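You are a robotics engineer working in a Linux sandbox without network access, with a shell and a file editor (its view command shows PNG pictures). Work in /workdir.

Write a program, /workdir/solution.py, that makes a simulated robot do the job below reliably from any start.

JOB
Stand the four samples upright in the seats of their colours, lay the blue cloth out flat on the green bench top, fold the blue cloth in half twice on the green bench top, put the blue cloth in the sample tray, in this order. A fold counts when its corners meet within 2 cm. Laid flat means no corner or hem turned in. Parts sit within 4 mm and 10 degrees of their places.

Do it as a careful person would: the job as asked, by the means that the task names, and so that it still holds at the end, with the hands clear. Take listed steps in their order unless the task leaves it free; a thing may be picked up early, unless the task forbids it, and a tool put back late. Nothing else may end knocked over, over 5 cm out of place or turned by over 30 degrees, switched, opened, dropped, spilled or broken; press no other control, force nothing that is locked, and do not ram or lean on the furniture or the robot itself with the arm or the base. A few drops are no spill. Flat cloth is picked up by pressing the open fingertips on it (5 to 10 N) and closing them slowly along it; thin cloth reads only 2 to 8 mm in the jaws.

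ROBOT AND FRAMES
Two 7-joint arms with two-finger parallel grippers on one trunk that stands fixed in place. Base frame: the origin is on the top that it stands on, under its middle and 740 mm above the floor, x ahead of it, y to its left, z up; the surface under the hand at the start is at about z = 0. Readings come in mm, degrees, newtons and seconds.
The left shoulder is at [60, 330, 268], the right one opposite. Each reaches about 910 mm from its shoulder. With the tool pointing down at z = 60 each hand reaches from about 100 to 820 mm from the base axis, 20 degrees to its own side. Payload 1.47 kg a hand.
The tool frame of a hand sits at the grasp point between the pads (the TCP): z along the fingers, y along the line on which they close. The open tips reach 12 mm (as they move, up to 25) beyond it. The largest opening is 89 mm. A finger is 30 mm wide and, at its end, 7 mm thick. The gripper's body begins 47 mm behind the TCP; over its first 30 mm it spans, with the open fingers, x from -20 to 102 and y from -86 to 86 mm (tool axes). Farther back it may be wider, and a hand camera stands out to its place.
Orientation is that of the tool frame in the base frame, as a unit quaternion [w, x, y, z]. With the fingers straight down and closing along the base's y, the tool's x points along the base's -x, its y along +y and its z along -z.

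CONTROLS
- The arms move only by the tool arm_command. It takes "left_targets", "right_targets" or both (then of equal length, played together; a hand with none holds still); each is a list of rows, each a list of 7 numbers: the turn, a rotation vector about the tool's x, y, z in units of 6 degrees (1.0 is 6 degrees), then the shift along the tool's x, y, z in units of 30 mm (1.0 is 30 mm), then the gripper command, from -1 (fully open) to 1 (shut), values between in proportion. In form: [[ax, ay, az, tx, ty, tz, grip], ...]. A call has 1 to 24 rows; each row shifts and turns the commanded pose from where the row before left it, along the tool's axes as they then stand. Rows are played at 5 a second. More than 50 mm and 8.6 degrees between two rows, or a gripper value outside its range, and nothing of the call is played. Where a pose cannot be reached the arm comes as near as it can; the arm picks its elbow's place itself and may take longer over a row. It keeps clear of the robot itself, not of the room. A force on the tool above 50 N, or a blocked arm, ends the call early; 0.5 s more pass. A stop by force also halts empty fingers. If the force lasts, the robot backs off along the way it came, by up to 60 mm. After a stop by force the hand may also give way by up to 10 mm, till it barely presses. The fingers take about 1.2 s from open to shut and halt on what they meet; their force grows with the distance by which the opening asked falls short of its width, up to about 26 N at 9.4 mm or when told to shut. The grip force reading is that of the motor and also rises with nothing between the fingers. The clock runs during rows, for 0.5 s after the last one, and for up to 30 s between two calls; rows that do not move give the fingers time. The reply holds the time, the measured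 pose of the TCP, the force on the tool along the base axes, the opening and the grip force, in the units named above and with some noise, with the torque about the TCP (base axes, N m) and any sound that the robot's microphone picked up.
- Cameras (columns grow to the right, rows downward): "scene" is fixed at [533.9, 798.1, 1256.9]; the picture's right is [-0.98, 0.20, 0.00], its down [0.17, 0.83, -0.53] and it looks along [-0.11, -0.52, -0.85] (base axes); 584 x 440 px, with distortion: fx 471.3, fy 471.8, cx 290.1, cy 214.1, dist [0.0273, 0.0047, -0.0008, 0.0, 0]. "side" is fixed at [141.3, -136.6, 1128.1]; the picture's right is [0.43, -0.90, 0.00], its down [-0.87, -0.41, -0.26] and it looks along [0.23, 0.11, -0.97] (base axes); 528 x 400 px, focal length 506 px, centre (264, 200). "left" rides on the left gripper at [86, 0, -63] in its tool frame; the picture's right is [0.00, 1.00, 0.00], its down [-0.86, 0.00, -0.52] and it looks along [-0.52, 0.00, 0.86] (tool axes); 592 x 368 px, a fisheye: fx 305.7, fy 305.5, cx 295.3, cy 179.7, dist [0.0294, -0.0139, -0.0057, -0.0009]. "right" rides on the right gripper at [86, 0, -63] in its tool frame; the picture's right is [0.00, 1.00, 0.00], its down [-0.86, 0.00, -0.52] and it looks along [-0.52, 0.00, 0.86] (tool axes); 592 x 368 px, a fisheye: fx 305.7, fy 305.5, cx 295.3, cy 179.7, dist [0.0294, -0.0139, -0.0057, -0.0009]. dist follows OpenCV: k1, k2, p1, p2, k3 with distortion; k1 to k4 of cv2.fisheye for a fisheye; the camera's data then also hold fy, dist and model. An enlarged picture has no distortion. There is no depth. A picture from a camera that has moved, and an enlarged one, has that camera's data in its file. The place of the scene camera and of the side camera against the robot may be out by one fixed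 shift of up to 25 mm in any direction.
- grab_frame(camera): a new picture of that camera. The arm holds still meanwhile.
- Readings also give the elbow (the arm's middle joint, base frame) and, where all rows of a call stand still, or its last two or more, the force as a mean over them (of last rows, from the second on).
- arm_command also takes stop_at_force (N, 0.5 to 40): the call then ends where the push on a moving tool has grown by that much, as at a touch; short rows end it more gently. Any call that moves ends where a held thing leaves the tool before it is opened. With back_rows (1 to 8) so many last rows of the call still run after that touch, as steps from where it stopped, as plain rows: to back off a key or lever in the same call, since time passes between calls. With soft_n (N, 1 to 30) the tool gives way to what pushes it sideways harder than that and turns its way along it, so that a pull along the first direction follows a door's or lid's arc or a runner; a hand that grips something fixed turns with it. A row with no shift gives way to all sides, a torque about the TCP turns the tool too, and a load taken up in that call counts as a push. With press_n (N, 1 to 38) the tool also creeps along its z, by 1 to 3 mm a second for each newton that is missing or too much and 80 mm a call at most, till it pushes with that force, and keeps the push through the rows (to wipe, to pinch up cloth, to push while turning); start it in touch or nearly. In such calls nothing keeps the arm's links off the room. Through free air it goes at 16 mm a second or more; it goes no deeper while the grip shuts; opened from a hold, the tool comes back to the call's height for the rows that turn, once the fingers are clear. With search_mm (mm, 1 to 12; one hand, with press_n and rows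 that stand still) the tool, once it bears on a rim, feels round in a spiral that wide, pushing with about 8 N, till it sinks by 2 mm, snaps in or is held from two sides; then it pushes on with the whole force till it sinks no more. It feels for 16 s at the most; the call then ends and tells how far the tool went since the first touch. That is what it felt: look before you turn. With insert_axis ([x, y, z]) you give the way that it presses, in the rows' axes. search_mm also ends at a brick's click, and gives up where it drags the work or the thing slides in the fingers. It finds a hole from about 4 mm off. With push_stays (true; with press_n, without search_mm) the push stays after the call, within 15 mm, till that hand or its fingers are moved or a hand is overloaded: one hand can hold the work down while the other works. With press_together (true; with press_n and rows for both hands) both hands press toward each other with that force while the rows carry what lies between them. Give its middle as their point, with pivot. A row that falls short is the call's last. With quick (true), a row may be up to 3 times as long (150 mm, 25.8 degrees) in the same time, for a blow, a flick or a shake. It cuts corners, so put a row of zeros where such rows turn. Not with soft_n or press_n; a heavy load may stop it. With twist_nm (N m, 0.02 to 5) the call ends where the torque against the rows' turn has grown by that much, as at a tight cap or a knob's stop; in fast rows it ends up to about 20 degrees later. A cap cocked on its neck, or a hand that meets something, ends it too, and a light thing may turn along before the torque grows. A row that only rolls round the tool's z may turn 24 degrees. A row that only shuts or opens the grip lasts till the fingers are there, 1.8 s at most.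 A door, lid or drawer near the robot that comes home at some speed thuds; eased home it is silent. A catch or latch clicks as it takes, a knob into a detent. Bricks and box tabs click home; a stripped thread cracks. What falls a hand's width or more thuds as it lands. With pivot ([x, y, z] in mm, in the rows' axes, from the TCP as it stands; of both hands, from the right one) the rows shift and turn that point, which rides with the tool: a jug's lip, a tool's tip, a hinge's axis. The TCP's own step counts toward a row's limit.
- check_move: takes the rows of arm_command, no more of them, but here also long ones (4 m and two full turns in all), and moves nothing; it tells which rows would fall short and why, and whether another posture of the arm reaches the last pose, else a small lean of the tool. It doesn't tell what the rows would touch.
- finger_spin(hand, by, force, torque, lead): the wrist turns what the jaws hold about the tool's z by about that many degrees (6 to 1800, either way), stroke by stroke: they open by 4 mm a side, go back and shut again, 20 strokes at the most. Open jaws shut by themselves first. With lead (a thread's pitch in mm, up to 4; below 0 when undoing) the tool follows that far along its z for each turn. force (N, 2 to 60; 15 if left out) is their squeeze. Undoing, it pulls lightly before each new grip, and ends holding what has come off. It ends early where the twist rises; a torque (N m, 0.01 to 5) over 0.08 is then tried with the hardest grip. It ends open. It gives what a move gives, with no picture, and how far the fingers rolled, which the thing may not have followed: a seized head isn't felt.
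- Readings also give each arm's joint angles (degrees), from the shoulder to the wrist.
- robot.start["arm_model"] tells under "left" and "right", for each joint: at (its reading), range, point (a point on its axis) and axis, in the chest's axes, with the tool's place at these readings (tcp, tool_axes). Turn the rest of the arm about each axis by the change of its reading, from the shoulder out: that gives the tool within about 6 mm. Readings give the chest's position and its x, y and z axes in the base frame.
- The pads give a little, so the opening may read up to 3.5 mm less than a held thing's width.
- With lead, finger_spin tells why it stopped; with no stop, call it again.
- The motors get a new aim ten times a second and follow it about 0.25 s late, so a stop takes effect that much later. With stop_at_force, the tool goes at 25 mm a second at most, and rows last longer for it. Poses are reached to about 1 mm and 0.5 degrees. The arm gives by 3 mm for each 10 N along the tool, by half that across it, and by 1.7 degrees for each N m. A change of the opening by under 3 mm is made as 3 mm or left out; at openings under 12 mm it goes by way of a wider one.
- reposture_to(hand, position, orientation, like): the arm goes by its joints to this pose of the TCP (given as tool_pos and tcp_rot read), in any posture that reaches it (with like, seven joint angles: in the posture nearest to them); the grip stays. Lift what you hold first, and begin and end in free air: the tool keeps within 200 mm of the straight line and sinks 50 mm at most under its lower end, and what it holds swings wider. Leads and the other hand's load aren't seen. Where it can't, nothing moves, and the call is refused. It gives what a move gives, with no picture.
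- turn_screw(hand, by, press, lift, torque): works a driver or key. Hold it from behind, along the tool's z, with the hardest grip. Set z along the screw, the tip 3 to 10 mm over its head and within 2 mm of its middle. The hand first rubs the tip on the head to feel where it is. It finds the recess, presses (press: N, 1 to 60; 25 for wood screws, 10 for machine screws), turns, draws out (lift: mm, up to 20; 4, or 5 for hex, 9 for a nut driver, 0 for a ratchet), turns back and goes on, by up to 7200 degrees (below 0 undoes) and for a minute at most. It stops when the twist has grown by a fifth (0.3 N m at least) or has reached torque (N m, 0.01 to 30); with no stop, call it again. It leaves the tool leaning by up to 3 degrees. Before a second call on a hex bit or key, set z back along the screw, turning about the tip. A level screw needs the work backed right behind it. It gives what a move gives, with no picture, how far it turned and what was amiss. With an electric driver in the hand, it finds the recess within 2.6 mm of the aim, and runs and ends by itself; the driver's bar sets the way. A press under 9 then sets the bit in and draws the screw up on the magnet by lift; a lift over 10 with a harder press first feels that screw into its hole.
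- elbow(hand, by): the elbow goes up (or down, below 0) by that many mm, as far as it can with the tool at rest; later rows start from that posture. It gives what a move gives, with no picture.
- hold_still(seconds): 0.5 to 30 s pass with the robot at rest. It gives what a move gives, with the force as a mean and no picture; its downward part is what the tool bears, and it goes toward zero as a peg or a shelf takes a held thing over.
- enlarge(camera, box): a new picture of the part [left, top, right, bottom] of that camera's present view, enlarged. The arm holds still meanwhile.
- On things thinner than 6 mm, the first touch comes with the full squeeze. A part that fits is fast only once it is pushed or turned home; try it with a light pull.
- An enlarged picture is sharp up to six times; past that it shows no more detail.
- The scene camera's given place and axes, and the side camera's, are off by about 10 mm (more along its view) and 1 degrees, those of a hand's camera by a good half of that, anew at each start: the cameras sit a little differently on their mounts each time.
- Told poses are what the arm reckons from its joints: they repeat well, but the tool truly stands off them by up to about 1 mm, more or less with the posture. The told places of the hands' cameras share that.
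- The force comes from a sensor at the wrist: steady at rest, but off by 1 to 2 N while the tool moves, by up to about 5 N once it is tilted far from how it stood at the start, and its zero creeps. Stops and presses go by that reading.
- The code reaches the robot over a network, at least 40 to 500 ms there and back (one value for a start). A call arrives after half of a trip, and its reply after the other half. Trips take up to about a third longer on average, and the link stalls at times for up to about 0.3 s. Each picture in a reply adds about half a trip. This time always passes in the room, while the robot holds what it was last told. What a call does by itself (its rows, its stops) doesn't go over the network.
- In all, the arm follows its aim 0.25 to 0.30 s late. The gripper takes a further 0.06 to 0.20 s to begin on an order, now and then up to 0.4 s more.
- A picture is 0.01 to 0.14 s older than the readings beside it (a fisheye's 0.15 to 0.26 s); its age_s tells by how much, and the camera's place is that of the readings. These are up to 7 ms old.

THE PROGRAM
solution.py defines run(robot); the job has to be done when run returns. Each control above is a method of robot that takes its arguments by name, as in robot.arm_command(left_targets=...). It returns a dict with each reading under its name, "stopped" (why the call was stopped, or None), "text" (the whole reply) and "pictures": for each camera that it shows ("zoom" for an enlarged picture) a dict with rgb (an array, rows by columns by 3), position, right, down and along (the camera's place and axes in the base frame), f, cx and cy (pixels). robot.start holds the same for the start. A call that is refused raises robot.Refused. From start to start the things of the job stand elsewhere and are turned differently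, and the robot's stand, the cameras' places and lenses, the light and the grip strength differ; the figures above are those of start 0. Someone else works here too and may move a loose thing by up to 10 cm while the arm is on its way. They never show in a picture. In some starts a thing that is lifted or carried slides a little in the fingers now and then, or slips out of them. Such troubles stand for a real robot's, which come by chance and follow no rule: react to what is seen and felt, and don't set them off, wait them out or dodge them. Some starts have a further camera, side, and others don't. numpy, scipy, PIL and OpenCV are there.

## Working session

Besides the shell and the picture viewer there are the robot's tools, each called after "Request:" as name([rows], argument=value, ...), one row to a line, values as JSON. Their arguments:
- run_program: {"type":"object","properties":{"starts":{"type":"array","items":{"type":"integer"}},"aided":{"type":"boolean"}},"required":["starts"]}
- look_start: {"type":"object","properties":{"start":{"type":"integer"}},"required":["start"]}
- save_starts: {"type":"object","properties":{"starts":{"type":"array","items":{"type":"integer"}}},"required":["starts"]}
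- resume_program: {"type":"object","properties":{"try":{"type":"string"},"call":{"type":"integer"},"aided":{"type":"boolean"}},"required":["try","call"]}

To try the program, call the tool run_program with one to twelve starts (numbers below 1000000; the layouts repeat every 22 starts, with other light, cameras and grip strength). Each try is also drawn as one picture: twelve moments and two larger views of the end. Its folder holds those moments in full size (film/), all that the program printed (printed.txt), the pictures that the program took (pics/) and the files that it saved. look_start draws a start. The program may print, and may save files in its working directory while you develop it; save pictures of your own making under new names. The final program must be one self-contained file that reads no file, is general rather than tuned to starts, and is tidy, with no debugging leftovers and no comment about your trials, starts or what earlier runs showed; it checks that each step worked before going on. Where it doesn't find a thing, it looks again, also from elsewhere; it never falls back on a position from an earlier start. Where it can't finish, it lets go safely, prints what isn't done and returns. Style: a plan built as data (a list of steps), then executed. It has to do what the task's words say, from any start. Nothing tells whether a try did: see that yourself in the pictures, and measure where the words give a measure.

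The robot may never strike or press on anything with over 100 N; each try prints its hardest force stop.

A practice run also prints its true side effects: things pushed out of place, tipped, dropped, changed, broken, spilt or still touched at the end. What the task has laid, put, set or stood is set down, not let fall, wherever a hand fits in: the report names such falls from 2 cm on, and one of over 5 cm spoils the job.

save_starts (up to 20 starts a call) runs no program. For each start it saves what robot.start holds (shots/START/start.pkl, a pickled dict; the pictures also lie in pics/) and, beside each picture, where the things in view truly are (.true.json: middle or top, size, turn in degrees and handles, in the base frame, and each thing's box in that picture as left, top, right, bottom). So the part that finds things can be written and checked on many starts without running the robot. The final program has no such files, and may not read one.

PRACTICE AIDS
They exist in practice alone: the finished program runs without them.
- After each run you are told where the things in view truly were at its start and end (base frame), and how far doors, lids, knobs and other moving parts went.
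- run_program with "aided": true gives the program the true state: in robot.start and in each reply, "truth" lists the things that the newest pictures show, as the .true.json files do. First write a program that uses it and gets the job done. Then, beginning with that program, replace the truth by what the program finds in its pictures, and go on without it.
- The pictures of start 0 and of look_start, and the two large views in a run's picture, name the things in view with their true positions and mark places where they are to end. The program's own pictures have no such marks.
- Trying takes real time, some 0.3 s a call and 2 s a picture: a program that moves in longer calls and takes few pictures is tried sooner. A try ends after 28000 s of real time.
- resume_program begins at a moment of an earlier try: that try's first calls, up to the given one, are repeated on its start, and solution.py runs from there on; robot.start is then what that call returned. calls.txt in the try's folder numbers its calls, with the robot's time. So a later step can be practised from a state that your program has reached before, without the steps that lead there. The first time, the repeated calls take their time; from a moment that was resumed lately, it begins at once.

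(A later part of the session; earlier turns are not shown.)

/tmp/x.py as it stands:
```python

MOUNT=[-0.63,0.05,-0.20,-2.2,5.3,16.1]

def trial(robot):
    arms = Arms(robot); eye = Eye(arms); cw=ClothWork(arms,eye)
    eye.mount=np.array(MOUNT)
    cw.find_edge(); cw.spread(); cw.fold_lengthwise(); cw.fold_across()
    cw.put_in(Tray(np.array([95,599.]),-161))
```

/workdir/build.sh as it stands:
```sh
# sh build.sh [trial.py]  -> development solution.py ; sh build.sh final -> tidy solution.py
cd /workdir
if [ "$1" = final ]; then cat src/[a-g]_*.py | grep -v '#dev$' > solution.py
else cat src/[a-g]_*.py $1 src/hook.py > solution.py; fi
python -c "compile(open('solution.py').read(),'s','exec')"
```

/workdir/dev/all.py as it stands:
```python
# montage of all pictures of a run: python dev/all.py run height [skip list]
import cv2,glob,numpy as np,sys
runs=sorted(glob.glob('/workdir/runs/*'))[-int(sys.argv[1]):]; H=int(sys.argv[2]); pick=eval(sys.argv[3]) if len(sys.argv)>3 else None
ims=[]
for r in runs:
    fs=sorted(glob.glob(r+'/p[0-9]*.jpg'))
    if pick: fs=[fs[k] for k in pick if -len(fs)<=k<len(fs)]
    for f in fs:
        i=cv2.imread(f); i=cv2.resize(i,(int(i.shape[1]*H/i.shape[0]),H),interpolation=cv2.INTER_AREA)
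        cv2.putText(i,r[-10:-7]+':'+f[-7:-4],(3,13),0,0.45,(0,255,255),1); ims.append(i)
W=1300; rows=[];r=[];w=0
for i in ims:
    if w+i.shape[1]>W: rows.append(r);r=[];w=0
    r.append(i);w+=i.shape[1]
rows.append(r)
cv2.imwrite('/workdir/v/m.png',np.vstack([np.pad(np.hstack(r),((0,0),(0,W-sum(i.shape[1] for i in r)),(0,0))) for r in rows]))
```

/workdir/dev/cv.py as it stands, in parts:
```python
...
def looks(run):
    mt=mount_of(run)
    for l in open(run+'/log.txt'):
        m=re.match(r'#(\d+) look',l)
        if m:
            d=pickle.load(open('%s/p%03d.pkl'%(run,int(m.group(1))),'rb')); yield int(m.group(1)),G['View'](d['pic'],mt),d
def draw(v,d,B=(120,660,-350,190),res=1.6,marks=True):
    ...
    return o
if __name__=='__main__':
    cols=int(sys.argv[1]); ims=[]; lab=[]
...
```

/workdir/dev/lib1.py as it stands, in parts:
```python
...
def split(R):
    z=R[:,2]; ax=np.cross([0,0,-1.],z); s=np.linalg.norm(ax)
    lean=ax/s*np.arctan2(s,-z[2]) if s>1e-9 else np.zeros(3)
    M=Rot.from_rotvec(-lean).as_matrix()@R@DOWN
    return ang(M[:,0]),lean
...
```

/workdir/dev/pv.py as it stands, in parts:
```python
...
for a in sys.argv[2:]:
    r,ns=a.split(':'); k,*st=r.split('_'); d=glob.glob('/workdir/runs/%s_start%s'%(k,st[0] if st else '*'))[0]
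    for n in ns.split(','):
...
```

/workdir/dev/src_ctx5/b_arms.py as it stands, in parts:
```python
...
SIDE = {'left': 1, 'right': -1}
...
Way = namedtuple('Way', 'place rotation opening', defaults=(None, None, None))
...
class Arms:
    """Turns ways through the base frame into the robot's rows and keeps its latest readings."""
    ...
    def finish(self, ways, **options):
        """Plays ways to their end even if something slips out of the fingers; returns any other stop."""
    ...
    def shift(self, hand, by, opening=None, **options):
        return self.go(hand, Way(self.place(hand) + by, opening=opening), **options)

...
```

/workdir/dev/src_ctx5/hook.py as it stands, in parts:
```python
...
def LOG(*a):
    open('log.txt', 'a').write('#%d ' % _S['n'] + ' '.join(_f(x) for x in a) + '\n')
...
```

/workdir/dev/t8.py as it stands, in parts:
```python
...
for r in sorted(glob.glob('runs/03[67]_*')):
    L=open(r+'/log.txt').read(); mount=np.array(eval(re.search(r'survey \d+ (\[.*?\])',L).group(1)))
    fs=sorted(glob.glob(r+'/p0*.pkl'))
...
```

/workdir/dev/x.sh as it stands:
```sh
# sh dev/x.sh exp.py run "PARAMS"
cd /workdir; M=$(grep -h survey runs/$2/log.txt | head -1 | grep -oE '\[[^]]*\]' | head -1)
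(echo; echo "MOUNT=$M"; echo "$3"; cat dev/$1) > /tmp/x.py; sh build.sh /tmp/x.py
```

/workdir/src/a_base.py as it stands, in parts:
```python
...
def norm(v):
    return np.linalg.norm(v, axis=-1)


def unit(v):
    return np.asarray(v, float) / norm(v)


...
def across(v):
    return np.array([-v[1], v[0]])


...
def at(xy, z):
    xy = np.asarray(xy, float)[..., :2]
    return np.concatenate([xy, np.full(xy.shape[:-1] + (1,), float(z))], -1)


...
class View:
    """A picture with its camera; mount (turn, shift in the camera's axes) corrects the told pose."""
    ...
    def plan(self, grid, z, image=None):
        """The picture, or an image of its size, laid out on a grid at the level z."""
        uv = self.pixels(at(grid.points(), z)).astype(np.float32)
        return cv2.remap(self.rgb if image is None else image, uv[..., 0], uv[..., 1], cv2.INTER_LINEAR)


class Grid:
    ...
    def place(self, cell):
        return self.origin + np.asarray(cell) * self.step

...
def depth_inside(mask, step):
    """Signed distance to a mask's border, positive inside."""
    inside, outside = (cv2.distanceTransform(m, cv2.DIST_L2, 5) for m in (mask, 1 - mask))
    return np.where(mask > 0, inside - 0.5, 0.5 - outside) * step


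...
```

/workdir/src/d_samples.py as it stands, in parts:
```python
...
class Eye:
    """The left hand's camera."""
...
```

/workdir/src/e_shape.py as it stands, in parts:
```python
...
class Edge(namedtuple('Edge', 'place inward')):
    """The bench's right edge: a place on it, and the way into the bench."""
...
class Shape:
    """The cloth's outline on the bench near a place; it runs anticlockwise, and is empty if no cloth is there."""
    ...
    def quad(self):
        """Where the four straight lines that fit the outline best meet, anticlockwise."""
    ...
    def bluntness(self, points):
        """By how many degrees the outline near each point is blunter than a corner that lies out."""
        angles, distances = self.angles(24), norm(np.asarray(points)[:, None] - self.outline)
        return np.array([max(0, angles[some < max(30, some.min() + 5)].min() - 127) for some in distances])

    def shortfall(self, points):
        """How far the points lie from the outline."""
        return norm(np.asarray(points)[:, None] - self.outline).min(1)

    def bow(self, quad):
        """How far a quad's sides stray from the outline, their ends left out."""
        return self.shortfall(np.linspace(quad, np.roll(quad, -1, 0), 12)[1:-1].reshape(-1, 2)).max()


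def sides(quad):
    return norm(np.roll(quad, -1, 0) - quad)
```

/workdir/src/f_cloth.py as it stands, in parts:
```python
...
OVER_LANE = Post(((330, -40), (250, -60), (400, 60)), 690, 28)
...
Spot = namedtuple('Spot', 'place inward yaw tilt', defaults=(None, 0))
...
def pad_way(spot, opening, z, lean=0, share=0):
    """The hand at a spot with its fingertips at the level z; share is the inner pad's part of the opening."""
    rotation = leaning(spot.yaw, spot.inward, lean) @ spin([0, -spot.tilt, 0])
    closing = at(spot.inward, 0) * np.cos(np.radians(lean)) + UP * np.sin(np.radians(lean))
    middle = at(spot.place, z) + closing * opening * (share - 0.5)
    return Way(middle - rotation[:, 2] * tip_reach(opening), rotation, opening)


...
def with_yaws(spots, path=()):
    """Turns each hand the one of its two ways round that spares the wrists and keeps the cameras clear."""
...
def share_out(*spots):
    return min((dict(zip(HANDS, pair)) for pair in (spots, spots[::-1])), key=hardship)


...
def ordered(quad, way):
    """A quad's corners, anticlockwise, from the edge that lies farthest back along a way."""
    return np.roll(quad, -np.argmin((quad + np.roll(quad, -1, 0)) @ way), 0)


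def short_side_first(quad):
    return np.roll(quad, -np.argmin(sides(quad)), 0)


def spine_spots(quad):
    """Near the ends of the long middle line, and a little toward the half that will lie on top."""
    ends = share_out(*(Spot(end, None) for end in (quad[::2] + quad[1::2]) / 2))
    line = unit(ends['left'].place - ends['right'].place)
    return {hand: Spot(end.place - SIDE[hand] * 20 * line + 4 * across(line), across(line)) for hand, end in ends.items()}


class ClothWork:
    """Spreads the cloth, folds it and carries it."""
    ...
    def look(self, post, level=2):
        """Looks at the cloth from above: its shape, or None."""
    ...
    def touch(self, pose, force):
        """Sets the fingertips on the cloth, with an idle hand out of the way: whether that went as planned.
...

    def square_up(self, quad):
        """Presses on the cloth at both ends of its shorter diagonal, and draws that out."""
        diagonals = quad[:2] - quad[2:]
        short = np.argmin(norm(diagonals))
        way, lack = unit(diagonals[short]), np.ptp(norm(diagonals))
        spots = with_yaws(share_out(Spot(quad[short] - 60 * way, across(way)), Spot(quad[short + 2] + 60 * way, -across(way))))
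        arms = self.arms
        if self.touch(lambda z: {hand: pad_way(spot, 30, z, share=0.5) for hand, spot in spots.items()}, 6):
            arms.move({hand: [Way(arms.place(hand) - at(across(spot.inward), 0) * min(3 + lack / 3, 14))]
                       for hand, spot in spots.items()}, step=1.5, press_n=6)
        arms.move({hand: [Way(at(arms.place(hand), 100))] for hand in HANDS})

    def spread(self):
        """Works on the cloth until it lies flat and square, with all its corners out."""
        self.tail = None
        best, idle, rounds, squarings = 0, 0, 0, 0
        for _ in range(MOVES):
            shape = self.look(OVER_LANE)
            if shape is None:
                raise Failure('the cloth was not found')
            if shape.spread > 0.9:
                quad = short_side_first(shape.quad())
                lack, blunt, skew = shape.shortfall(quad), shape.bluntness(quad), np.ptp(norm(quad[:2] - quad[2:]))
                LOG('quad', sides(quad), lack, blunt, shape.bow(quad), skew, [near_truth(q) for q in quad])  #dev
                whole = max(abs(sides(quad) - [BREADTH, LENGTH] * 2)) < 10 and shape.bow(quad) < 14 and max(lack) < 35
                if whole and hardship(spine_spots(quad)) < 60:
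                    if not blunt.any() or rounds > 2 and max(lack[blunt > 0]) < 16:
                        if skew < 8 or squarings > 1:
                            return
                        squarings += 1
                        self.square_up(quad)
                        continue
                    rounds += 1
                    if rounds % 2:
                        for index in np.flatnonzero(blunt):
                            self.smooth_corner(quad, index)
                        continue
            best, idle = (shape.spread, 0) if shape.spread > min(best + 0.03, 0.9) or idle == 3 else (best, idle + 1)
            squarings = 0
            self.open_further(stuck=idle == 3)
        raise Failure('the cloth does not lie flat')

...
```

View /workdir/v/m.png

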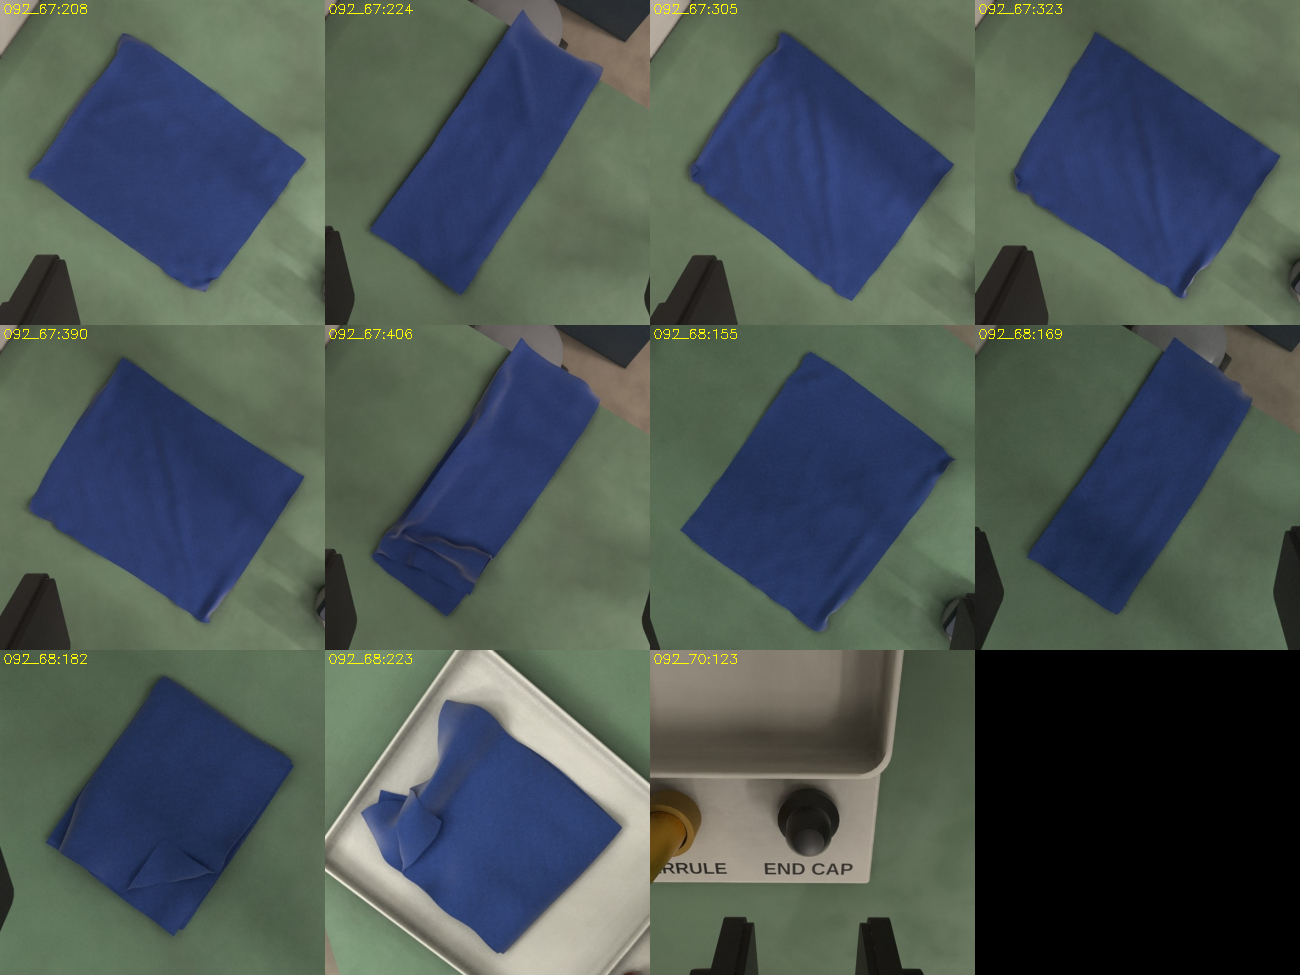

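```bash
cd /workdir && python - <<'EOF'
s=open('src/f_cloth.py').read()
a=s.index("    def square_up(self, quad):"); b=s.index("    def spread(self):")
s=s[:a]+'''    def slide(self, spots, shifts, step):
        """Presses the closed fingertips on the cloth at the spots, and draws each along its shift."""
        arms, spots = self.arms, with_yaws(spots)
        if self.touch(lambda z: {hand: pad_way(spot, 12, z, share=0.5) for hand, spot in spots.items()}, 6):
            arms.finish({hand: [Way(arms.place(hand) + at(shifts[hand], 0))] for hand in spots}, step=step, press_n=6)
        arms.finish({hand: [Way(at(arms.place(hand), 100))] for hand in spots})

    def square_up(self, quad):
        """Draws the cloth's shorter diagonal out."""
        diagonals = quad[:2] - quad[2:]
        short = np.argmin(norm(diagonals))
        way, length = unit(diagonals[short]), min(3 + np.ptp(norm(diagonals)) / 3, 14)
        spots = share_out(Spot(quad[short] - 60 * way, -way), Spot(quad[short + 2] + 60 * way, way))
        self.slide(spots, {hand: -length * spot.inward for hand, spot in spots.items()}, 1.5)

    def tug(self, spots):
        """Draws the cloth along the bench by one hem, which unrolls the hem that trails."""
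        apart = unit(spots['left'].place - spots['right'].place)
        self.slide(spots, {hand: -TUG * spot.inward + SIDE[hand] * 3 * apart for hand, spot in spots.items()}, 5)

'''+s[b:]
s=s.replace('''def spine_spots(quad):''','''def tug_spots(quad, index):
    first, second = quad[index], quad[index - 3]
    along = unit(second - first)
    return share_out(*(Spot(end + 20 * across(along), across(along)) for end in (first + 35 * along, second - 35 * along)))


def spine_spots(quad):''')
s=s.replace("GAP = 3\n","GAP = 3\nTUG = 45\n")
open('src/f_cloth.py','w').write(s)
EOF
cat > dev/e50.py <<'EOF'
def trial(robot):
    arms = Arms(robot); eye = Eye(arms); cw=ClothWork(arms,eye)
    eye.mount=np.array(MOUNT); cw.edge=Edge(np.array([400.,EDGE]),np.array([0,1.]))
    def see():
        s=cw.look(OVER_LANE); q=short_side_first(s.quad())
        LOG('quad', sides(q), s.shortfall(q), s.bluntness(q), s.bow(q), np.ptp(norm(q[:2]-q[2:]))); return s.quad()
    q=see()
    for d in DIRS:
        cw.tug(tug_spots(ordered(q,-np.array(d)),0)); q=see()
EOF
cat >> dev/x.sh <<'EOF'
EOF
sh dev/x.sh e50.py 092_start68 "EDGE=-380;DIRS=[(1,0),(0,-1),(0,1)]"
```

```text
(no output)
```

Request:
resume_program(try="092_start68", call=155, aided=true)

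```text
start 68: the program ran to its end; ended at 402 s after 38 calls; force stops 0; side effects: none; picture: runs/093_start68/film.png
truly, at the start (base frame, mm): green handle middle [154.0, 689.0, 30.0], turned 38.0 degrees; red runner middle [209.0, 612.0, 20.0], turned 38.0 degrees; brass ferrule middle [141.0, 552.0, 27.0], turned 38.0 degrees; black end cap middle [86.0, 630.0, 16.0], turned 38.0 degrees; blue cloth middle [229.0, -89.0, 20.0], its own corners [[209.0, -85.0, 1.0], [250.0, -206.0, 5.0], [254.0, -166.0, 41.0], [125.0, 22.0, 2.0]], 26% lying open; green bench top top [345.0, 245.0, 0.0], turned -90.0 degrees; sample tray top [133.0, 635.0, 4.0], turned 38.0 degrees; sample tray middle [152.0, 611.0, 14.0], turned 38.0 degrees
truly, at the end (base frame, mm): green handle middle [165.0, 455.0, 31.0], turned 37.0 degrees; red runner middle [211.0, 491.0, 21.0], turned 36.0 degrees; brass ferrule middle [256.0, 528.0, 28.0], turned 37.0 degrees; black end cap middle [301.0, 564.0, 17.0], turned 37.0 degrees; blue cloth middle [394.0, -17.0, 1.0], its own corners [[555.0, 176.0, 1.0], [242.0, 179.0, 1.0], [237.0, -211.0, 6.0], [547.0, -210.0, 1.0]], 98% lying open; green bench top top [345.0, 245.0, 0.0], turned -90.0 degrees; sample tray top [134.0, 635.0, 4.0], turned 38.0 degrees
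```

```bash
cd /workdir; sh dev/x.sh e50.py 092_start67 "EDGE=-430;DIRS=[(-1,0),(0,-1),(1,0),(0,1)]"
```

```text
(no output)
```

Request:
resume_program(try="092_start67", call=208, aided=true)

```text
start 67: the program ran to its end; ended at 507 s after 55 calls; force stops 0; side effects: none; picture: runs/094_start67/film.png
truly, at the start (base frame, mm): green handle middle [107.0, 534.0, 30.0], turned -170.0 degrees; red runner middle [96.0, 629.0, 20.0], turned -171.0 degrees; brass ferrule middle [184.0, 648.0, 27.0], turned -170.0 degrees; black end cap middle [195.0, 554.0, 16.0], turned -170.0 degrees; blue cloth middle [177.0, -124.0, 20.0], its own corners [[197.0, -102.0, 3.0], [241.0, -237.0, 3.0], [203.0, -192.0, 41.0], [73.0, 0.0, 1.0]], 28% lying open; green bench top top [345.0, 195.0, 0.0], turned -90.0 degrees; sample tray top [151.0, 572.0, 4.0], turned -170.0 degrees; sample tray middle [146.0, 602.0, 14.0], turned -170.0 degrees
truly, at the end (base frame, mm): green handle middle [209.0, 743.0, 31.0], turned -171.0 degrees; red runner middle [153.0, 734.0, 21.0], turned -170.0 degrees; brass ferrule middle [95.0, 724.0, 28.0], turned -170.0 degrees; black end cap middle [38.0, 714.0, 17.0], turned -171.0 degrees; blue cloth middle [421.0, 27.0, 1.0], its own corners [[212.0, -115.0, 1.0], [237.0, 191.0, 1.0], [627.0, 170.0, 1.0], [605.0, -141.0, 1.0]], 100% lying open; green bench top top [345.0, 195.0, 0.0], turned -90.0 degrees; sample tray top [151.0, 571.0, 4.0], turned -170.0 degrees
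```

```bash
cd /workdir; for r in $(ls -d runs/* | tail -2); do echo $r; cat $r/log.txt; done; python dev/all.py 2 260 "[1,3,5,7,9]"
```

```text
runs/093_start68
#5 look 0.99 (((506,167,1),(199,162,1),(193,-212,6),(501,-212,4)),0.96,16.0)
#5 quad [302,389,310,386] [2.8,6.7,8.1,6.7] [0,0,0,0] 10.7 0.10
#15 look 1.01 (((550,169,1),(236,168,1),(236,-216,5),(545,-215,1)),0.97,12.0)
#15 quad [307,390,310,390] [2.9,3.6,5.6,4.9] [0,0,0,0] 3.2 1.14
#19   TEXT left hand out of reach, approached as far as the arm can: row 9 (row 9: the arm is stretched; short by 4.0 mm and 0.0 degrees)
#20   TEXT left hand out of reach, approached as far as the arm can: row 2 (row 2: the arm is stretched; short by 25.0 mm and 0.0 degrees)
#21   TEXT left hand out of reach, approached as far as the arm can: row 1 (row 1: the arm is stretched; short by 11.0 mm and 0.0 degrees)
#27 look 1.01 (((551,132,1),(241,132,1),(235,-255,5),(547,-252,1)),0.98,11.0)
#27 quad [302,392,312,388] [2.2,3.3,2.5,5.0] [0,0,0,0] 3.4 2.6
#38 look 1.02 (((555,176,1),(242,179,1),(237,-211,6),(547,-210,1)),0.98,11.0)
#38 quad [307,393,310,390] [2.7,3.4,2.6,5.8] [0,0,0,0] 2.7 1.92
#38 END real 760
runs/094_start67
#5 look 0.98 (((206,-142,1),(209,155,1),(583,169,1),(597,-129,1)),0.95,17.0)
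#5 quad [309,377,310,378] [7.2,0.06,12.6,1.92] [0,0,0,0] 7.6 3.7
#18 look 1.03 (((162,-143,1),(164,159,1),(552,172,1),(555,-136,1)),0.98,9.0)
#18 quad [308,396,312,391] [3.2,5.7,11.5,1.51] [0,0,0,0] 7.6 3.0
#22   STOPPED stopped in row 10 (right hand): the arm was blocked; the commanded pose is now the measured one
#29 look 1.03 (((165,-157,1),(191,143,1),(577,127,1),(558,-184,1)),0.99,9.0)
#29 quad [312,392,314,390] [10.7,1.31,3.9,4.6] [0,0,0,0] 5.3 0.22
#41 look 1.03 (((209,-162,1),(234,139,1),(624,125,1),(602,-188,1)),1.00,8.0)
#41 quad [311,392,314,394] [9.8,0.59,3.0,3.4] [0,0,0,0] 5.9 4.2
#48   TEXT right hand out of reach, approached as far as the arm can: row 1 (row 1: the arm is stretched; short by 11.0 mm and 0.0 degrees)
#49   TEXT right hand out of reach, approached as far as the arm can: row 1 (row 1: the arm is stretched; short by 11.0 mm and 0.0 degrees)
#55 look 1.03 (((212,-115,1),(237,191,1),(627,170,1),(605,-141,1)),1.00,11.0)
#55 quad [311,395,312,391] [2.8,3.8,7.1,1.48] [0,0,0,0] 3.2 4.6
#55 END real 1093
```

View /workdir/v/m.png

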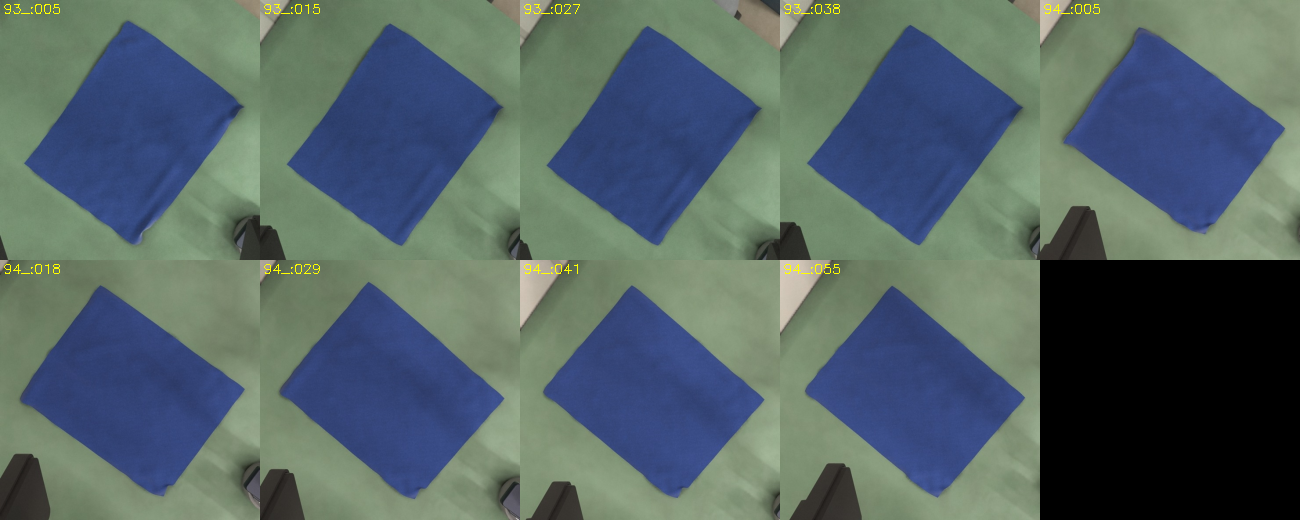

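```bash
cd /workdir && sed -n "/STEP put the cloth/,\$p" runs/092_start68/log.txt | cut -c1-160 | head -14; grep -h 'END real' runs/092*/log.txt; nproc; grep -c . runs/092_start68/calls.txt; grep -h pinched runs/092_start6[78]/log.txt | cut -c1-110 | awk '{print $4,$5}' | sed 's/(\[[^]]*\],\[[^]]*\],//g' | tr '\n' ' '
```

```text
#186 STEP put the cloth in the tray t407
#192 look 0.26 (((354,-11,1),(353,-12,1),(357,-4,5),(415,-73,4)),0.26,28.0)
#192 FOLD [-2.2,-0.71,-3.4,3.2] 1.37 [3.3,1.40,0.04,3.8] [1,9,87,10,87,90]
#192 carry ([429,-58.5],[-0.06,-1.00],-183,0) 47.0 (269,269,283,348,361)
#197 pinched t431 ([428,-60,30],[-1,-2,11],2.7)
#204 pinched t443 ([430,-65,29],[2,-2,11],3.5)
#205   short 8 left [432,-33.0,28.6,176] [15,28,27,123,-12,27,46]
#211 pinched t456 ([429,-68,27],[1,1,8],10.5)
#212 hangs t459 ([421,-189,210],[0,0,-1],4.7)
#212    hangs [[386,-143,186],[374,-155,192],[375,-144,187],[400,-207,198]]
#215 carried t471 ([187,568,211],[0,0,0],4.3)
#215    carried [[131,579,185],[128,560,192],[121,568,186],[184,539,200]]
#223 look 0.22 (((32,714,5),(18,687,7),(9,699,5),(79,674,20)),0.23,37.0)
#223 TRAY [2.3,-23.1,-6.4,-20.8] 20.4 [3.3,5.7,3.6,15.6] [83.2,125] [30,27,64,15,64,76]
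#272 END real 822
#408 END real 2004
#226 END real 1182
#266 END real 818
2
226
2.8)  2.5)  2.5) 5.3) 1.90) 1.90) 1.90) 1.90) 2.5) 1.90) 1.90) 1.90) 1.90) 1.90) 0.30)  7.1)  4.0) 10.5) 6.5) 1.90) 1.90) 2.5) 1.90) 1.90) 1.90) 1.90) 2.5) 2.8) 1.90) 1.90) 10.5)  2.3)  2.0) 2.3) 2.0) 2.0) 2.0) 2.0) 2.7)  3.5)  10.5)  
```

```bash
cd /workdir && cat > dev/rough.py <<'EOF'
import sys,glob,pickle,re
for f in ('a_base','b_arms','c_tray','e_shape'): exec(open(f'/workdir/src/{f}.py').read())
LOG=lambda *a:0
def load(tag,n,mrun=None):
    k,*st=tag.split('_'); d=glob.glob('/workdir/runs/%s_start%s'%(k,st[0] if st else '*'))[0]; s=d.split('start')[1]
    m=[r for r in sorted(glob.glob('/workdir/runs/*_start%s'%s)) if r<=d and 'survey' in open(r+'/log.txt').read()][-1]
    mount=np.array(eval(re.findall(r'survey \d+ (\[.*?\])',open(m+'/log.txt').read())[-1]))
    p=pickle.load(open(d+'/p%03d.pkl'%n,'rb')); c=np.array(p['truth']['blue cloth']['centre'][:2])
    v=View(p['pic'],mount); return v,Shape(v,c,Edge(np.array([0,-560.]),np.array([0,1.])),3),p['truth']['blue cloth']
if __name__=='__main__':
    ims=[]
    for a in sys.argv[1:]:
        r,ns=a.split(':')
        for n in ns.split(','):
            v,s,t=load(r,int(n))
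            g=np.log(v.plan(s.grid,3,cv2.GaussianBlur(v.rgb.astype(np.float32),(0,0),1)).sum(-1)+10)
            g=cv2.GaussianBlur(g,(0,0),0.7); m=np.hypot(*np.gradient(g))/1.5
            inner=depth_inside(s.mask,1.5)>5; m*=inner
            x,y,w,h=cv2.boundingRect(s.mask); cx,cy=x+w//2,y+h//2
            im=cv2.applyColorMap(np.uint8(np.clip(m/0.03,0,1)*255),cv2.COLORMAP_INFERNO); im[(s.mask>0)&~inner]=(90,60,0)
            H=max(w,h)//2+6; im=cv2.resize(im[max(0,cy-H):cy+H,max(0,cx-H):cx+H][::-1],(260,260),interpolation=cv2.INTER_AREA)
            cv2.putText(im,'%s:%s med%.4f'%(r,n,np.median(m[inner])),(3,13),0,0.42,(0,255,255),1); ims.append(im)
    while len(ims)%5: ims.append(0*ims[0])
    cv2.imwrite('/workdir/v/m.png',np.vstack([np.hstack(ims[k:k+5]) for k in range(0,len(ims),5)]))
EOF
python dev/rough.py 091:8,24,37 092_68:155,169,182,223 092_67:208,224,390,406 093:38 094:55 080:15 081:15 082:15 083:15 084:15 085:15 087:14
```

```text
(no output)
```

View /workdir/v/m.png

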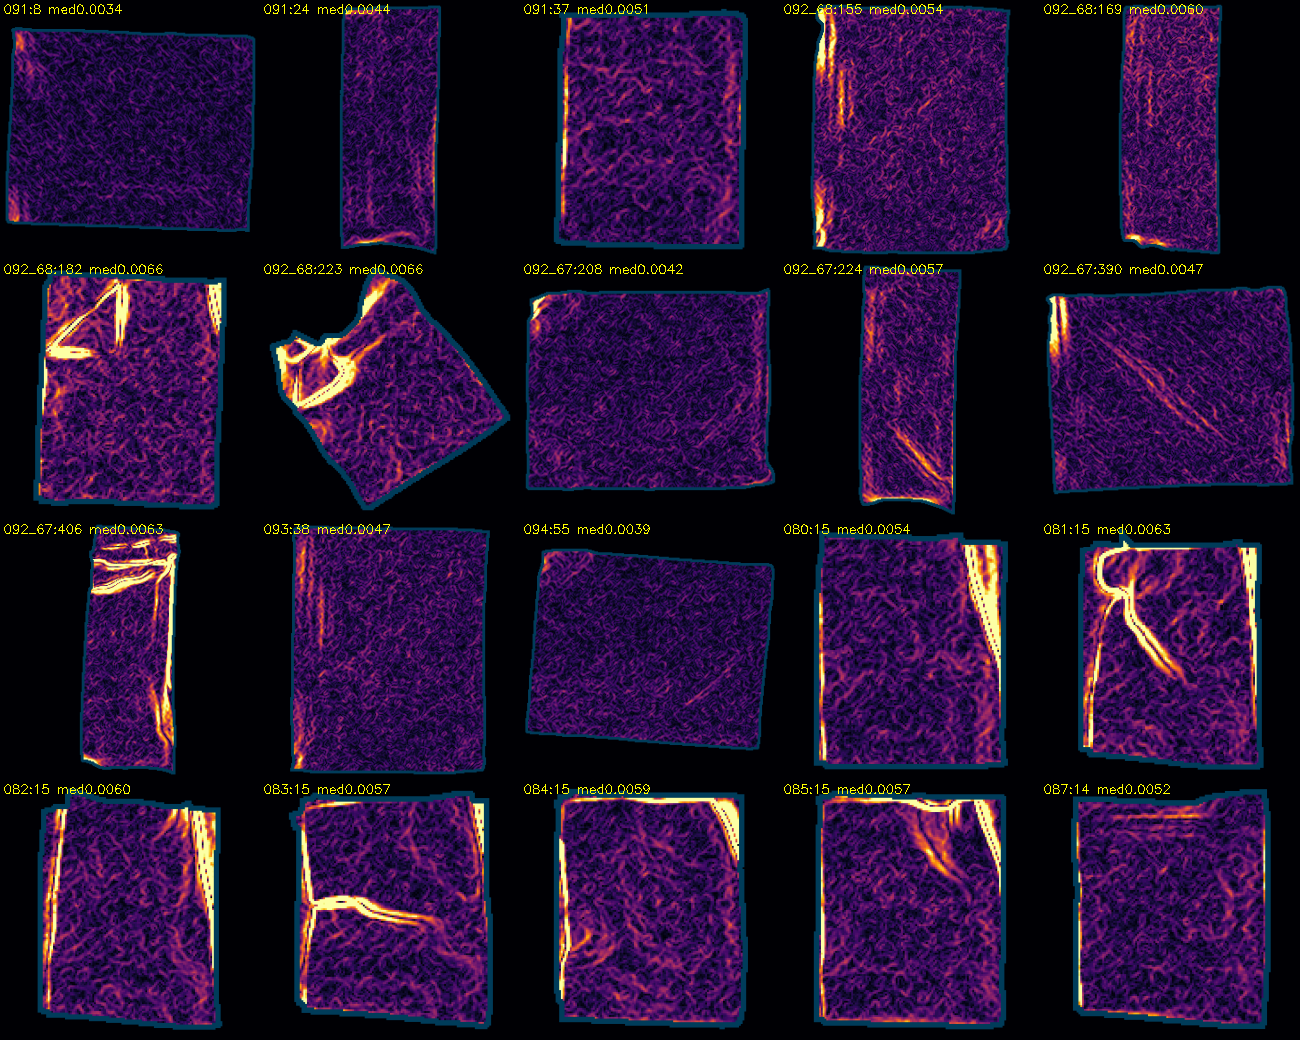

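```bash
cd /workdir; wc -l src/*; cat build.sh; cat src/a_base.py src/b_arms.py
```

```text
  162 src/a_base.py
  152 src/b_arms.py
  137 src/c_tray.py
  285 src/d_samples.py
  135 src/e_shape.py
  473 src/f_cloth.py
   53 src/g_plan.py
   58 src/hook.py
 1455 total
# sh build.sh [trial.py]  -> development solution.py ; sh build.sh final -> tidy solution.py
cd /workdir
if [ "$1" = final ]; then cat src/[a-g]_*.py | grep -v '#dev$' > solution.py
else cat src/[a-g]_*.py $1 src/hook.py > solution.py; fi
python -c "compile(open('solution.py').read(),'s','exec')"
"""Seats four samples, lays a cloth flat, folds it twice and puts it in the sample tray.

Lengths are in mm, angles in degrees, places in the robot's base frame. Everything is
measured with the left hand's camera, whose mount is calibrated on the tray first.
"""
import re
from collections import namedtuple
from functools import cached_property, partial
from itertools import combinations, product

import cv2
import numpy as np
from scipy.optimize import least_squares
from scipy.spatial.transform import Rotation


class Failure(Exception):
    """A step cannot be finished."""


# ---------------------------------------------------------------- geometry

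DOWN = np.diag([-1.0, 1.0, -1.0])
UP = np.array([0.0, 0.0, 1.0])


def norm(v):
    return np.linalg.norm(v, axis=-1)


def unit(v):
    return np.asarray(v, float) / norm(v)


def wrap(angle, period=360):
    return (angle + period / 2) % period - period / 2


def heading(v):
    return np.degrees(np.arctan2(v[1], v[0]))


def toward(angle):
    return np.stack([np.cos(np.radians(angle)), np.sin(np.radians(angle))], -1)


def across(v):
    return np.array([-v[1], v[0]])


def turned(points, angle):
    return np.asarray(points, float) @ toward(np.array([angle, angle + 90]))


def at(xy, z):
    xy = np.asarray(xy, float)[..., :2]
    return np.concatenate([xy, np.full(xy.shape[:-1] + (1,), float(z))], -1)


def spin(vector):
    return Rotation.from_rotvec(vector, degrees=True).as_matrix()


def ramp(value, low, high):
    return np.clip((value - low) / (high - low), 0, 1)


def pointing(yaw, pitch=0.0):
    """Fingers down, the camera's side facing yaw + 180 and raised by pitch."""
    return spin(yaw * UP) @ spin([0, pitch, 0]) @ DOWN


def leaning(yaw, side, lean):
    """Fingers down, the finger on the given side raised by lean."""
    return spin(lean * at(-across(side), 0)) @ pointing(yaw)


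def yaw_and_lean(rotation):
    axis = np.cross(-UP, rotation[:, 2])
    lean = axis / (norm(axis) + 1e-12) * np.degrees(np.arctan2(norm(axis), -rotation[2, 2]))
    return heading((spin(-lean) @ rotation @ DOWN)[:, 0]), lean


# ---------------------------------------------------------------- pictures

class View:
    """A picture with its camera; mount (turn, shift in the camera's axes) corrects the told pose."""

    def __init__(self, picture, mount=np.zeros(6)):
        self.picture = picture
        self.rgb = picture['rgb']
        told = np.array([picture['right'], picture['down'], picture['along']], float).T
        self.axes = told @ spin(mount[:3])
        self.eye = np.array(picture['position'], float) + told @ mount[3:]
        self.focal = np.array([picture['f'], picture.get('fy', picture['f'])])
        self.centre = np.array([picture['cx'], picture['cy']])
        self.fisheye = picture['dist'] if picture.get('model') == 'fisheye' else None

    def pixels(self, points):
        q = (np.asarray(points, float) - self.eye) @ self.axes
        if self.fisheye is None:
            return q[..., :2] / np.maximum(q[..., 2:], 1e-3) * self.focal + self.centre
        radius = norm(q[..., :2]) + 1e-9
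        angle = np.arctan2(radius, q[..., 2])
        bent = angle * np.polyval([*self.fisheye[::-1], 1], angle ** 2)
        return q[..., :2] * (bent / radius)[..., None] * self.focal + self.centre

    def cast(self, points, z):
        """Where the lines of sight through the points meet the level z."""
        ray = np.asarray(points, float) - self.eye
        return self.eye[:2] + ray[..., :2] * (z - self.eye[2]) / ray[..., 2:]

    def plan(self, grid, z, image=None):
        """The picture, or an image of its size, laid out on a grid at the level z."""
        uv = self.pixels(at(grid.points(), z)).astype(np.float32)
        return cv2.remap(self.rgb if image is None else image, uv[..., 0], uv[..., 1], cv2.INTER_LINEAR)


class Grid:
    """A square raster on the bench; columns run along x, rows along y."""

    def __init__(self, centre, half, step):
        self.step = step
        self.size = 2 * int(np.ceil(half / step)) + 1
        self.origin = np.asarray(centre, float)[:2] - self.size // 2 * step

    def points(self):
        return self.place(np.stack(np.meshgrid(*[np.arange(self.size)] * 2), -1))

    def place(self, cell):
        return self.origin + np.asarray(cell) * self.step

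    def cell(self, xy):
        return (np.asarray(xy)[..., :2] - self.origin) / self.step

    def fill(self, *polygons):
        mask = np.zeros((self.size, self.size), np.uint8)
        for polygon in polygons:
            cv2.fillPoly(mask, [np.round(self.cell(polygon) * 16).astype(np.int32)], 1, shift=4)
        return mask

    def peak(self, score):
        """The place, finer than a cell, and the height of a score's maximum."""
        inner = score[1:-1, 1:-1]
        row, column = np.add(np.unravel_index(inner.argmax(), inner.shape), 1)
        lines = score[row, column - 1:column + 2], score[row - 1:row + 2, column]
        fine = [np.clip((c - a) / (4 * b - 2 * a - 2 * c + 1e-9), -0.5, 0.5) for a, b, c in lines]
        return self.place(np.add([column, row], fine)), float(score[row, column])


def depth_inside(mask, step):
    """Signed distance to a mask's border, positive inside."""
    inside, outside = (cv2.distanceTransform(m, cv2.DIST_L2, 5) for m in (mask, 1 - mask))
    return np.where(mask > 0, inside - 0.5, 0.5 - outside) * step


def hull(points):
    return cv2.convexHull(np.asarray(points, np.float32))[:, 0].astype(float)


def correlate(image, template):
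    return cv2.filter2D(image, -1, template.astype(np.float32), borderType=cv2.BORDER_CONSTANT)


# ---------------------------------------------------------------- the arms

HANDS = ('left', 'right')
SIDE = {'left': 1, 'right': -1}
SHOULDER = {'left': np.array([60.0, 330.0]), 'right': np.array([60.0, -330.0])}
CAMERA = np.array([86.0, 0.0, -63.0])
WIDE = 89

# A point on a hand's way; what is None stays as it is.
Way = namedtuple('Way', 'place rotation opening', defaults=(None, None, None))


def tip_reach(opening):
    """How far the fingertips stand beyond the TCP."""
    return 12 + 13 * np.sqrt(max(0, 1 - (opening / WIDE) ** 2))


def wrist(hand, place, rotation):
    """The wrist's offset from the shoulder, seen from above."""
    return (place - 247 * rotation[:, 2])[:2] - SHOULDER[hand]


def twist(hand, place, rotation):
    """How far the wrist is turned from the middle of its range, where the camera faces outward."""
    return wrap(yaw_and_lean(rotation)[0] - heading(wrist(hand, place, rotation)) - 180)


def posed(state):
    return spin(state[4:7]) @ pointing(state[3])


def row(start, end):
    """The robot's row that leads from one state (place, yaw, lean, opening) to the next."""
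    rotation = posed(start)
    turn = Rotation.from_matrix(rotation.T @ posed(end)).as_rotvec(degrees=True)
    return np.r_[turn / 6, (end - start)[:3] @ rotation / 30, np.clip(1 - 2 * end[7] / WIDE, -1, 1)].tolist()


class Arms:
    """Turns ways through the base frame into the robot's rows and keeps its latest readings."""

    def __init__(self, robot):
        self.robot = robot
        self.readings = robot.start
        self.asked = {hand: self.opening(hand) for hand in HANDS}
        self.ahead = {}

    def place(self, hand):
        return np.array(self.readings[hand + '_tool_pos'], float)

    def rotation(self, hand):
        return Rotation.from_quat(np.roll(self.readings[hand + '_tcp_rot'], -1)).as_matrix()

    def opening(self, hand):
        return self.readings[hand + '_opening']

    def states(self, hand, ways):
        """Place, yaw, lean and opening along the ways; from one to the next the hand turns the short way."""
        yaw, lean = yaw_and_lean(self.rotation(hand))
        states = [np.r_[self.place(hand), yaw, lean, self.asked[hand]]]
        for way in ways:
            state = states[-1].copy()
            if way.place is not None:
                state[:3] = way.place
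            if way.rotation is not None:
                yaw, state[4:7] = yaw_and_lean(way.rotation)
                state[3] += wrap(yaw - state[3])
            if way.opening is not None:
                state[7] = way.opening
            states.append(state)
        return np.array(states)

    def move(self, ways, step=45, rows=1, **options):
        """Plays equally many ways for each hand named, and returns why it stopped early, or None.

        Each call starts from the measured poses; the ways that were not played are left in self.ahead.
        """
        self.ahead = {hand: [Way(s[:3], posed(s), s[7]) for s in self.states(hand, some)[1:]]
                      for hand, some in ways.items()}
        while any(self.ahead.values()):
            paths = {hand: self.states(hand, some) for hand, some in self.ahead.items()}
            legs = np.diff(list(paths.values()), axis=1)
            needed = np.maximum(norm(legs[..., :3]) / step, (abs(legs[..., 3]) + norm(legs[..., 4:7])) / 8.4)
            counts = np.maximum(np.ceil(needed.max(0) - 0.01), rows).astype(int)
            targets = {}
            for hand, path in paths.items():
                fine = [path[0]] + [s for a, b, n in zip(path, path[1:], counts) for s in np.linspace(a, b, n + 1)[1:]]
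                targets[hand + '_targets'] = [row(a, b) for a, b in zip(fine, fine[1:25])]
                self.asked[hand] = fine[:25][-1][7]
            self.readings = self.robot.arm_command(**targets, **options)
            stop = re.search(r'row (\d+)', self.readings['stopped'] or '')
            played = np.sum(np.cumsum(counts) <= (int(stop[1]) - 1 if stop else 24))
            self.ahead = {hand: some[played:] for hand, some in self.ahead.items()}
            CHECK(self, paths, options)  #dev
            if self.readings['stopped']:
                return self.readings['stopped']
        return None

    def finish(self, ways, **options):
        """Plays ways to their end even if something slips out of the fingers; returns any other stop."""
        for _ in range(4):
            stop = self.move(ways, **options)
            if 'left the tool' not in (stop or ''):
                break
            ways = self.ahead
        return stop

    def arrives(self, ways, step=45, within=6):
        """Plays ways, and tells whether the hands came to their ends."""
        return not self.move(ways, step) and all(norm(self.place(hand) - some[-1].place) < within
                                                 for hand, some in ways.items())

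    def go(self, hand, *ways, **options):
        return self.move({hand: ways}, **options)

    def shift(self, hand, by, opening=None, **options):
        return self.go(hand, Way(self.place(hand) + by, opening=opening), **options)

    def settle(self, goals, within):
        """Corrects what the hands lack of their goals, and returns how far off they stay."""
        for tries_left in (3, 2, 1, 0):
            error = max(norm((self.place(hand) - goal.place) * [1, 1, 0.5]) for hand, goal in goals.items())
            if error <= within or not tries_left:
                return error
            self.move({hand: [goal, Way()] for hand, goal in goals.items()}, step=25)

    def arc(self, hand, goal, height, legs=6):
        """Ways up to a safe height, round the shoulder and down to the goal, with the wrist clear of its stop."""
        start, rotation = self.place(hand), self.rotation(hand)
        ends = np.array([[norm(p[:2] - SHOULDER[hand]), heading(p[:2] - SHOULDER[hand]), max(p[2], height)]
                         for p in (start, goal.place)])
        first, last = self.states(hand, [goal])
        turn = (heading(wrist(hand, *goal[:2])) + twist(hand, *goal[:2])
                - heading(wrist(hand, start, rotation)) - SIDE[hand] * self.readings[hand + '_joint angles'][6])
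        last[3] = first[3] + turn + wrap(last[3] - first[3] - turn)
        ways = [Way(at(start, ends[0, 2]))]
        for part in np.linspace(0, 1, legs + 1)[1:]:
            radius, bearing, z = ends[0] + part * (ends[1] - ends[0])
            ways.append(Way(at(SHOULDER[hand] + radius * toward(bearing), z), posed(first + part * (last - first))))
        return ways + [goal]

    def travel(self, goals, height, within=4):
        self.move({hand: self.arc(hand, goal, height) for hand, goal in goals.items()})
        return self.settle(goals, within)

    def picture(self, camera, box=None):
        self.readings = self.robot.hold_still(seconds=0.5)
        if box is None:
            return self.robot.grab_frame(camera=camera)['pictures'][camera]
        return self.robot.enlarge(camera=camera, box=box)['pictures']['zoom']
```

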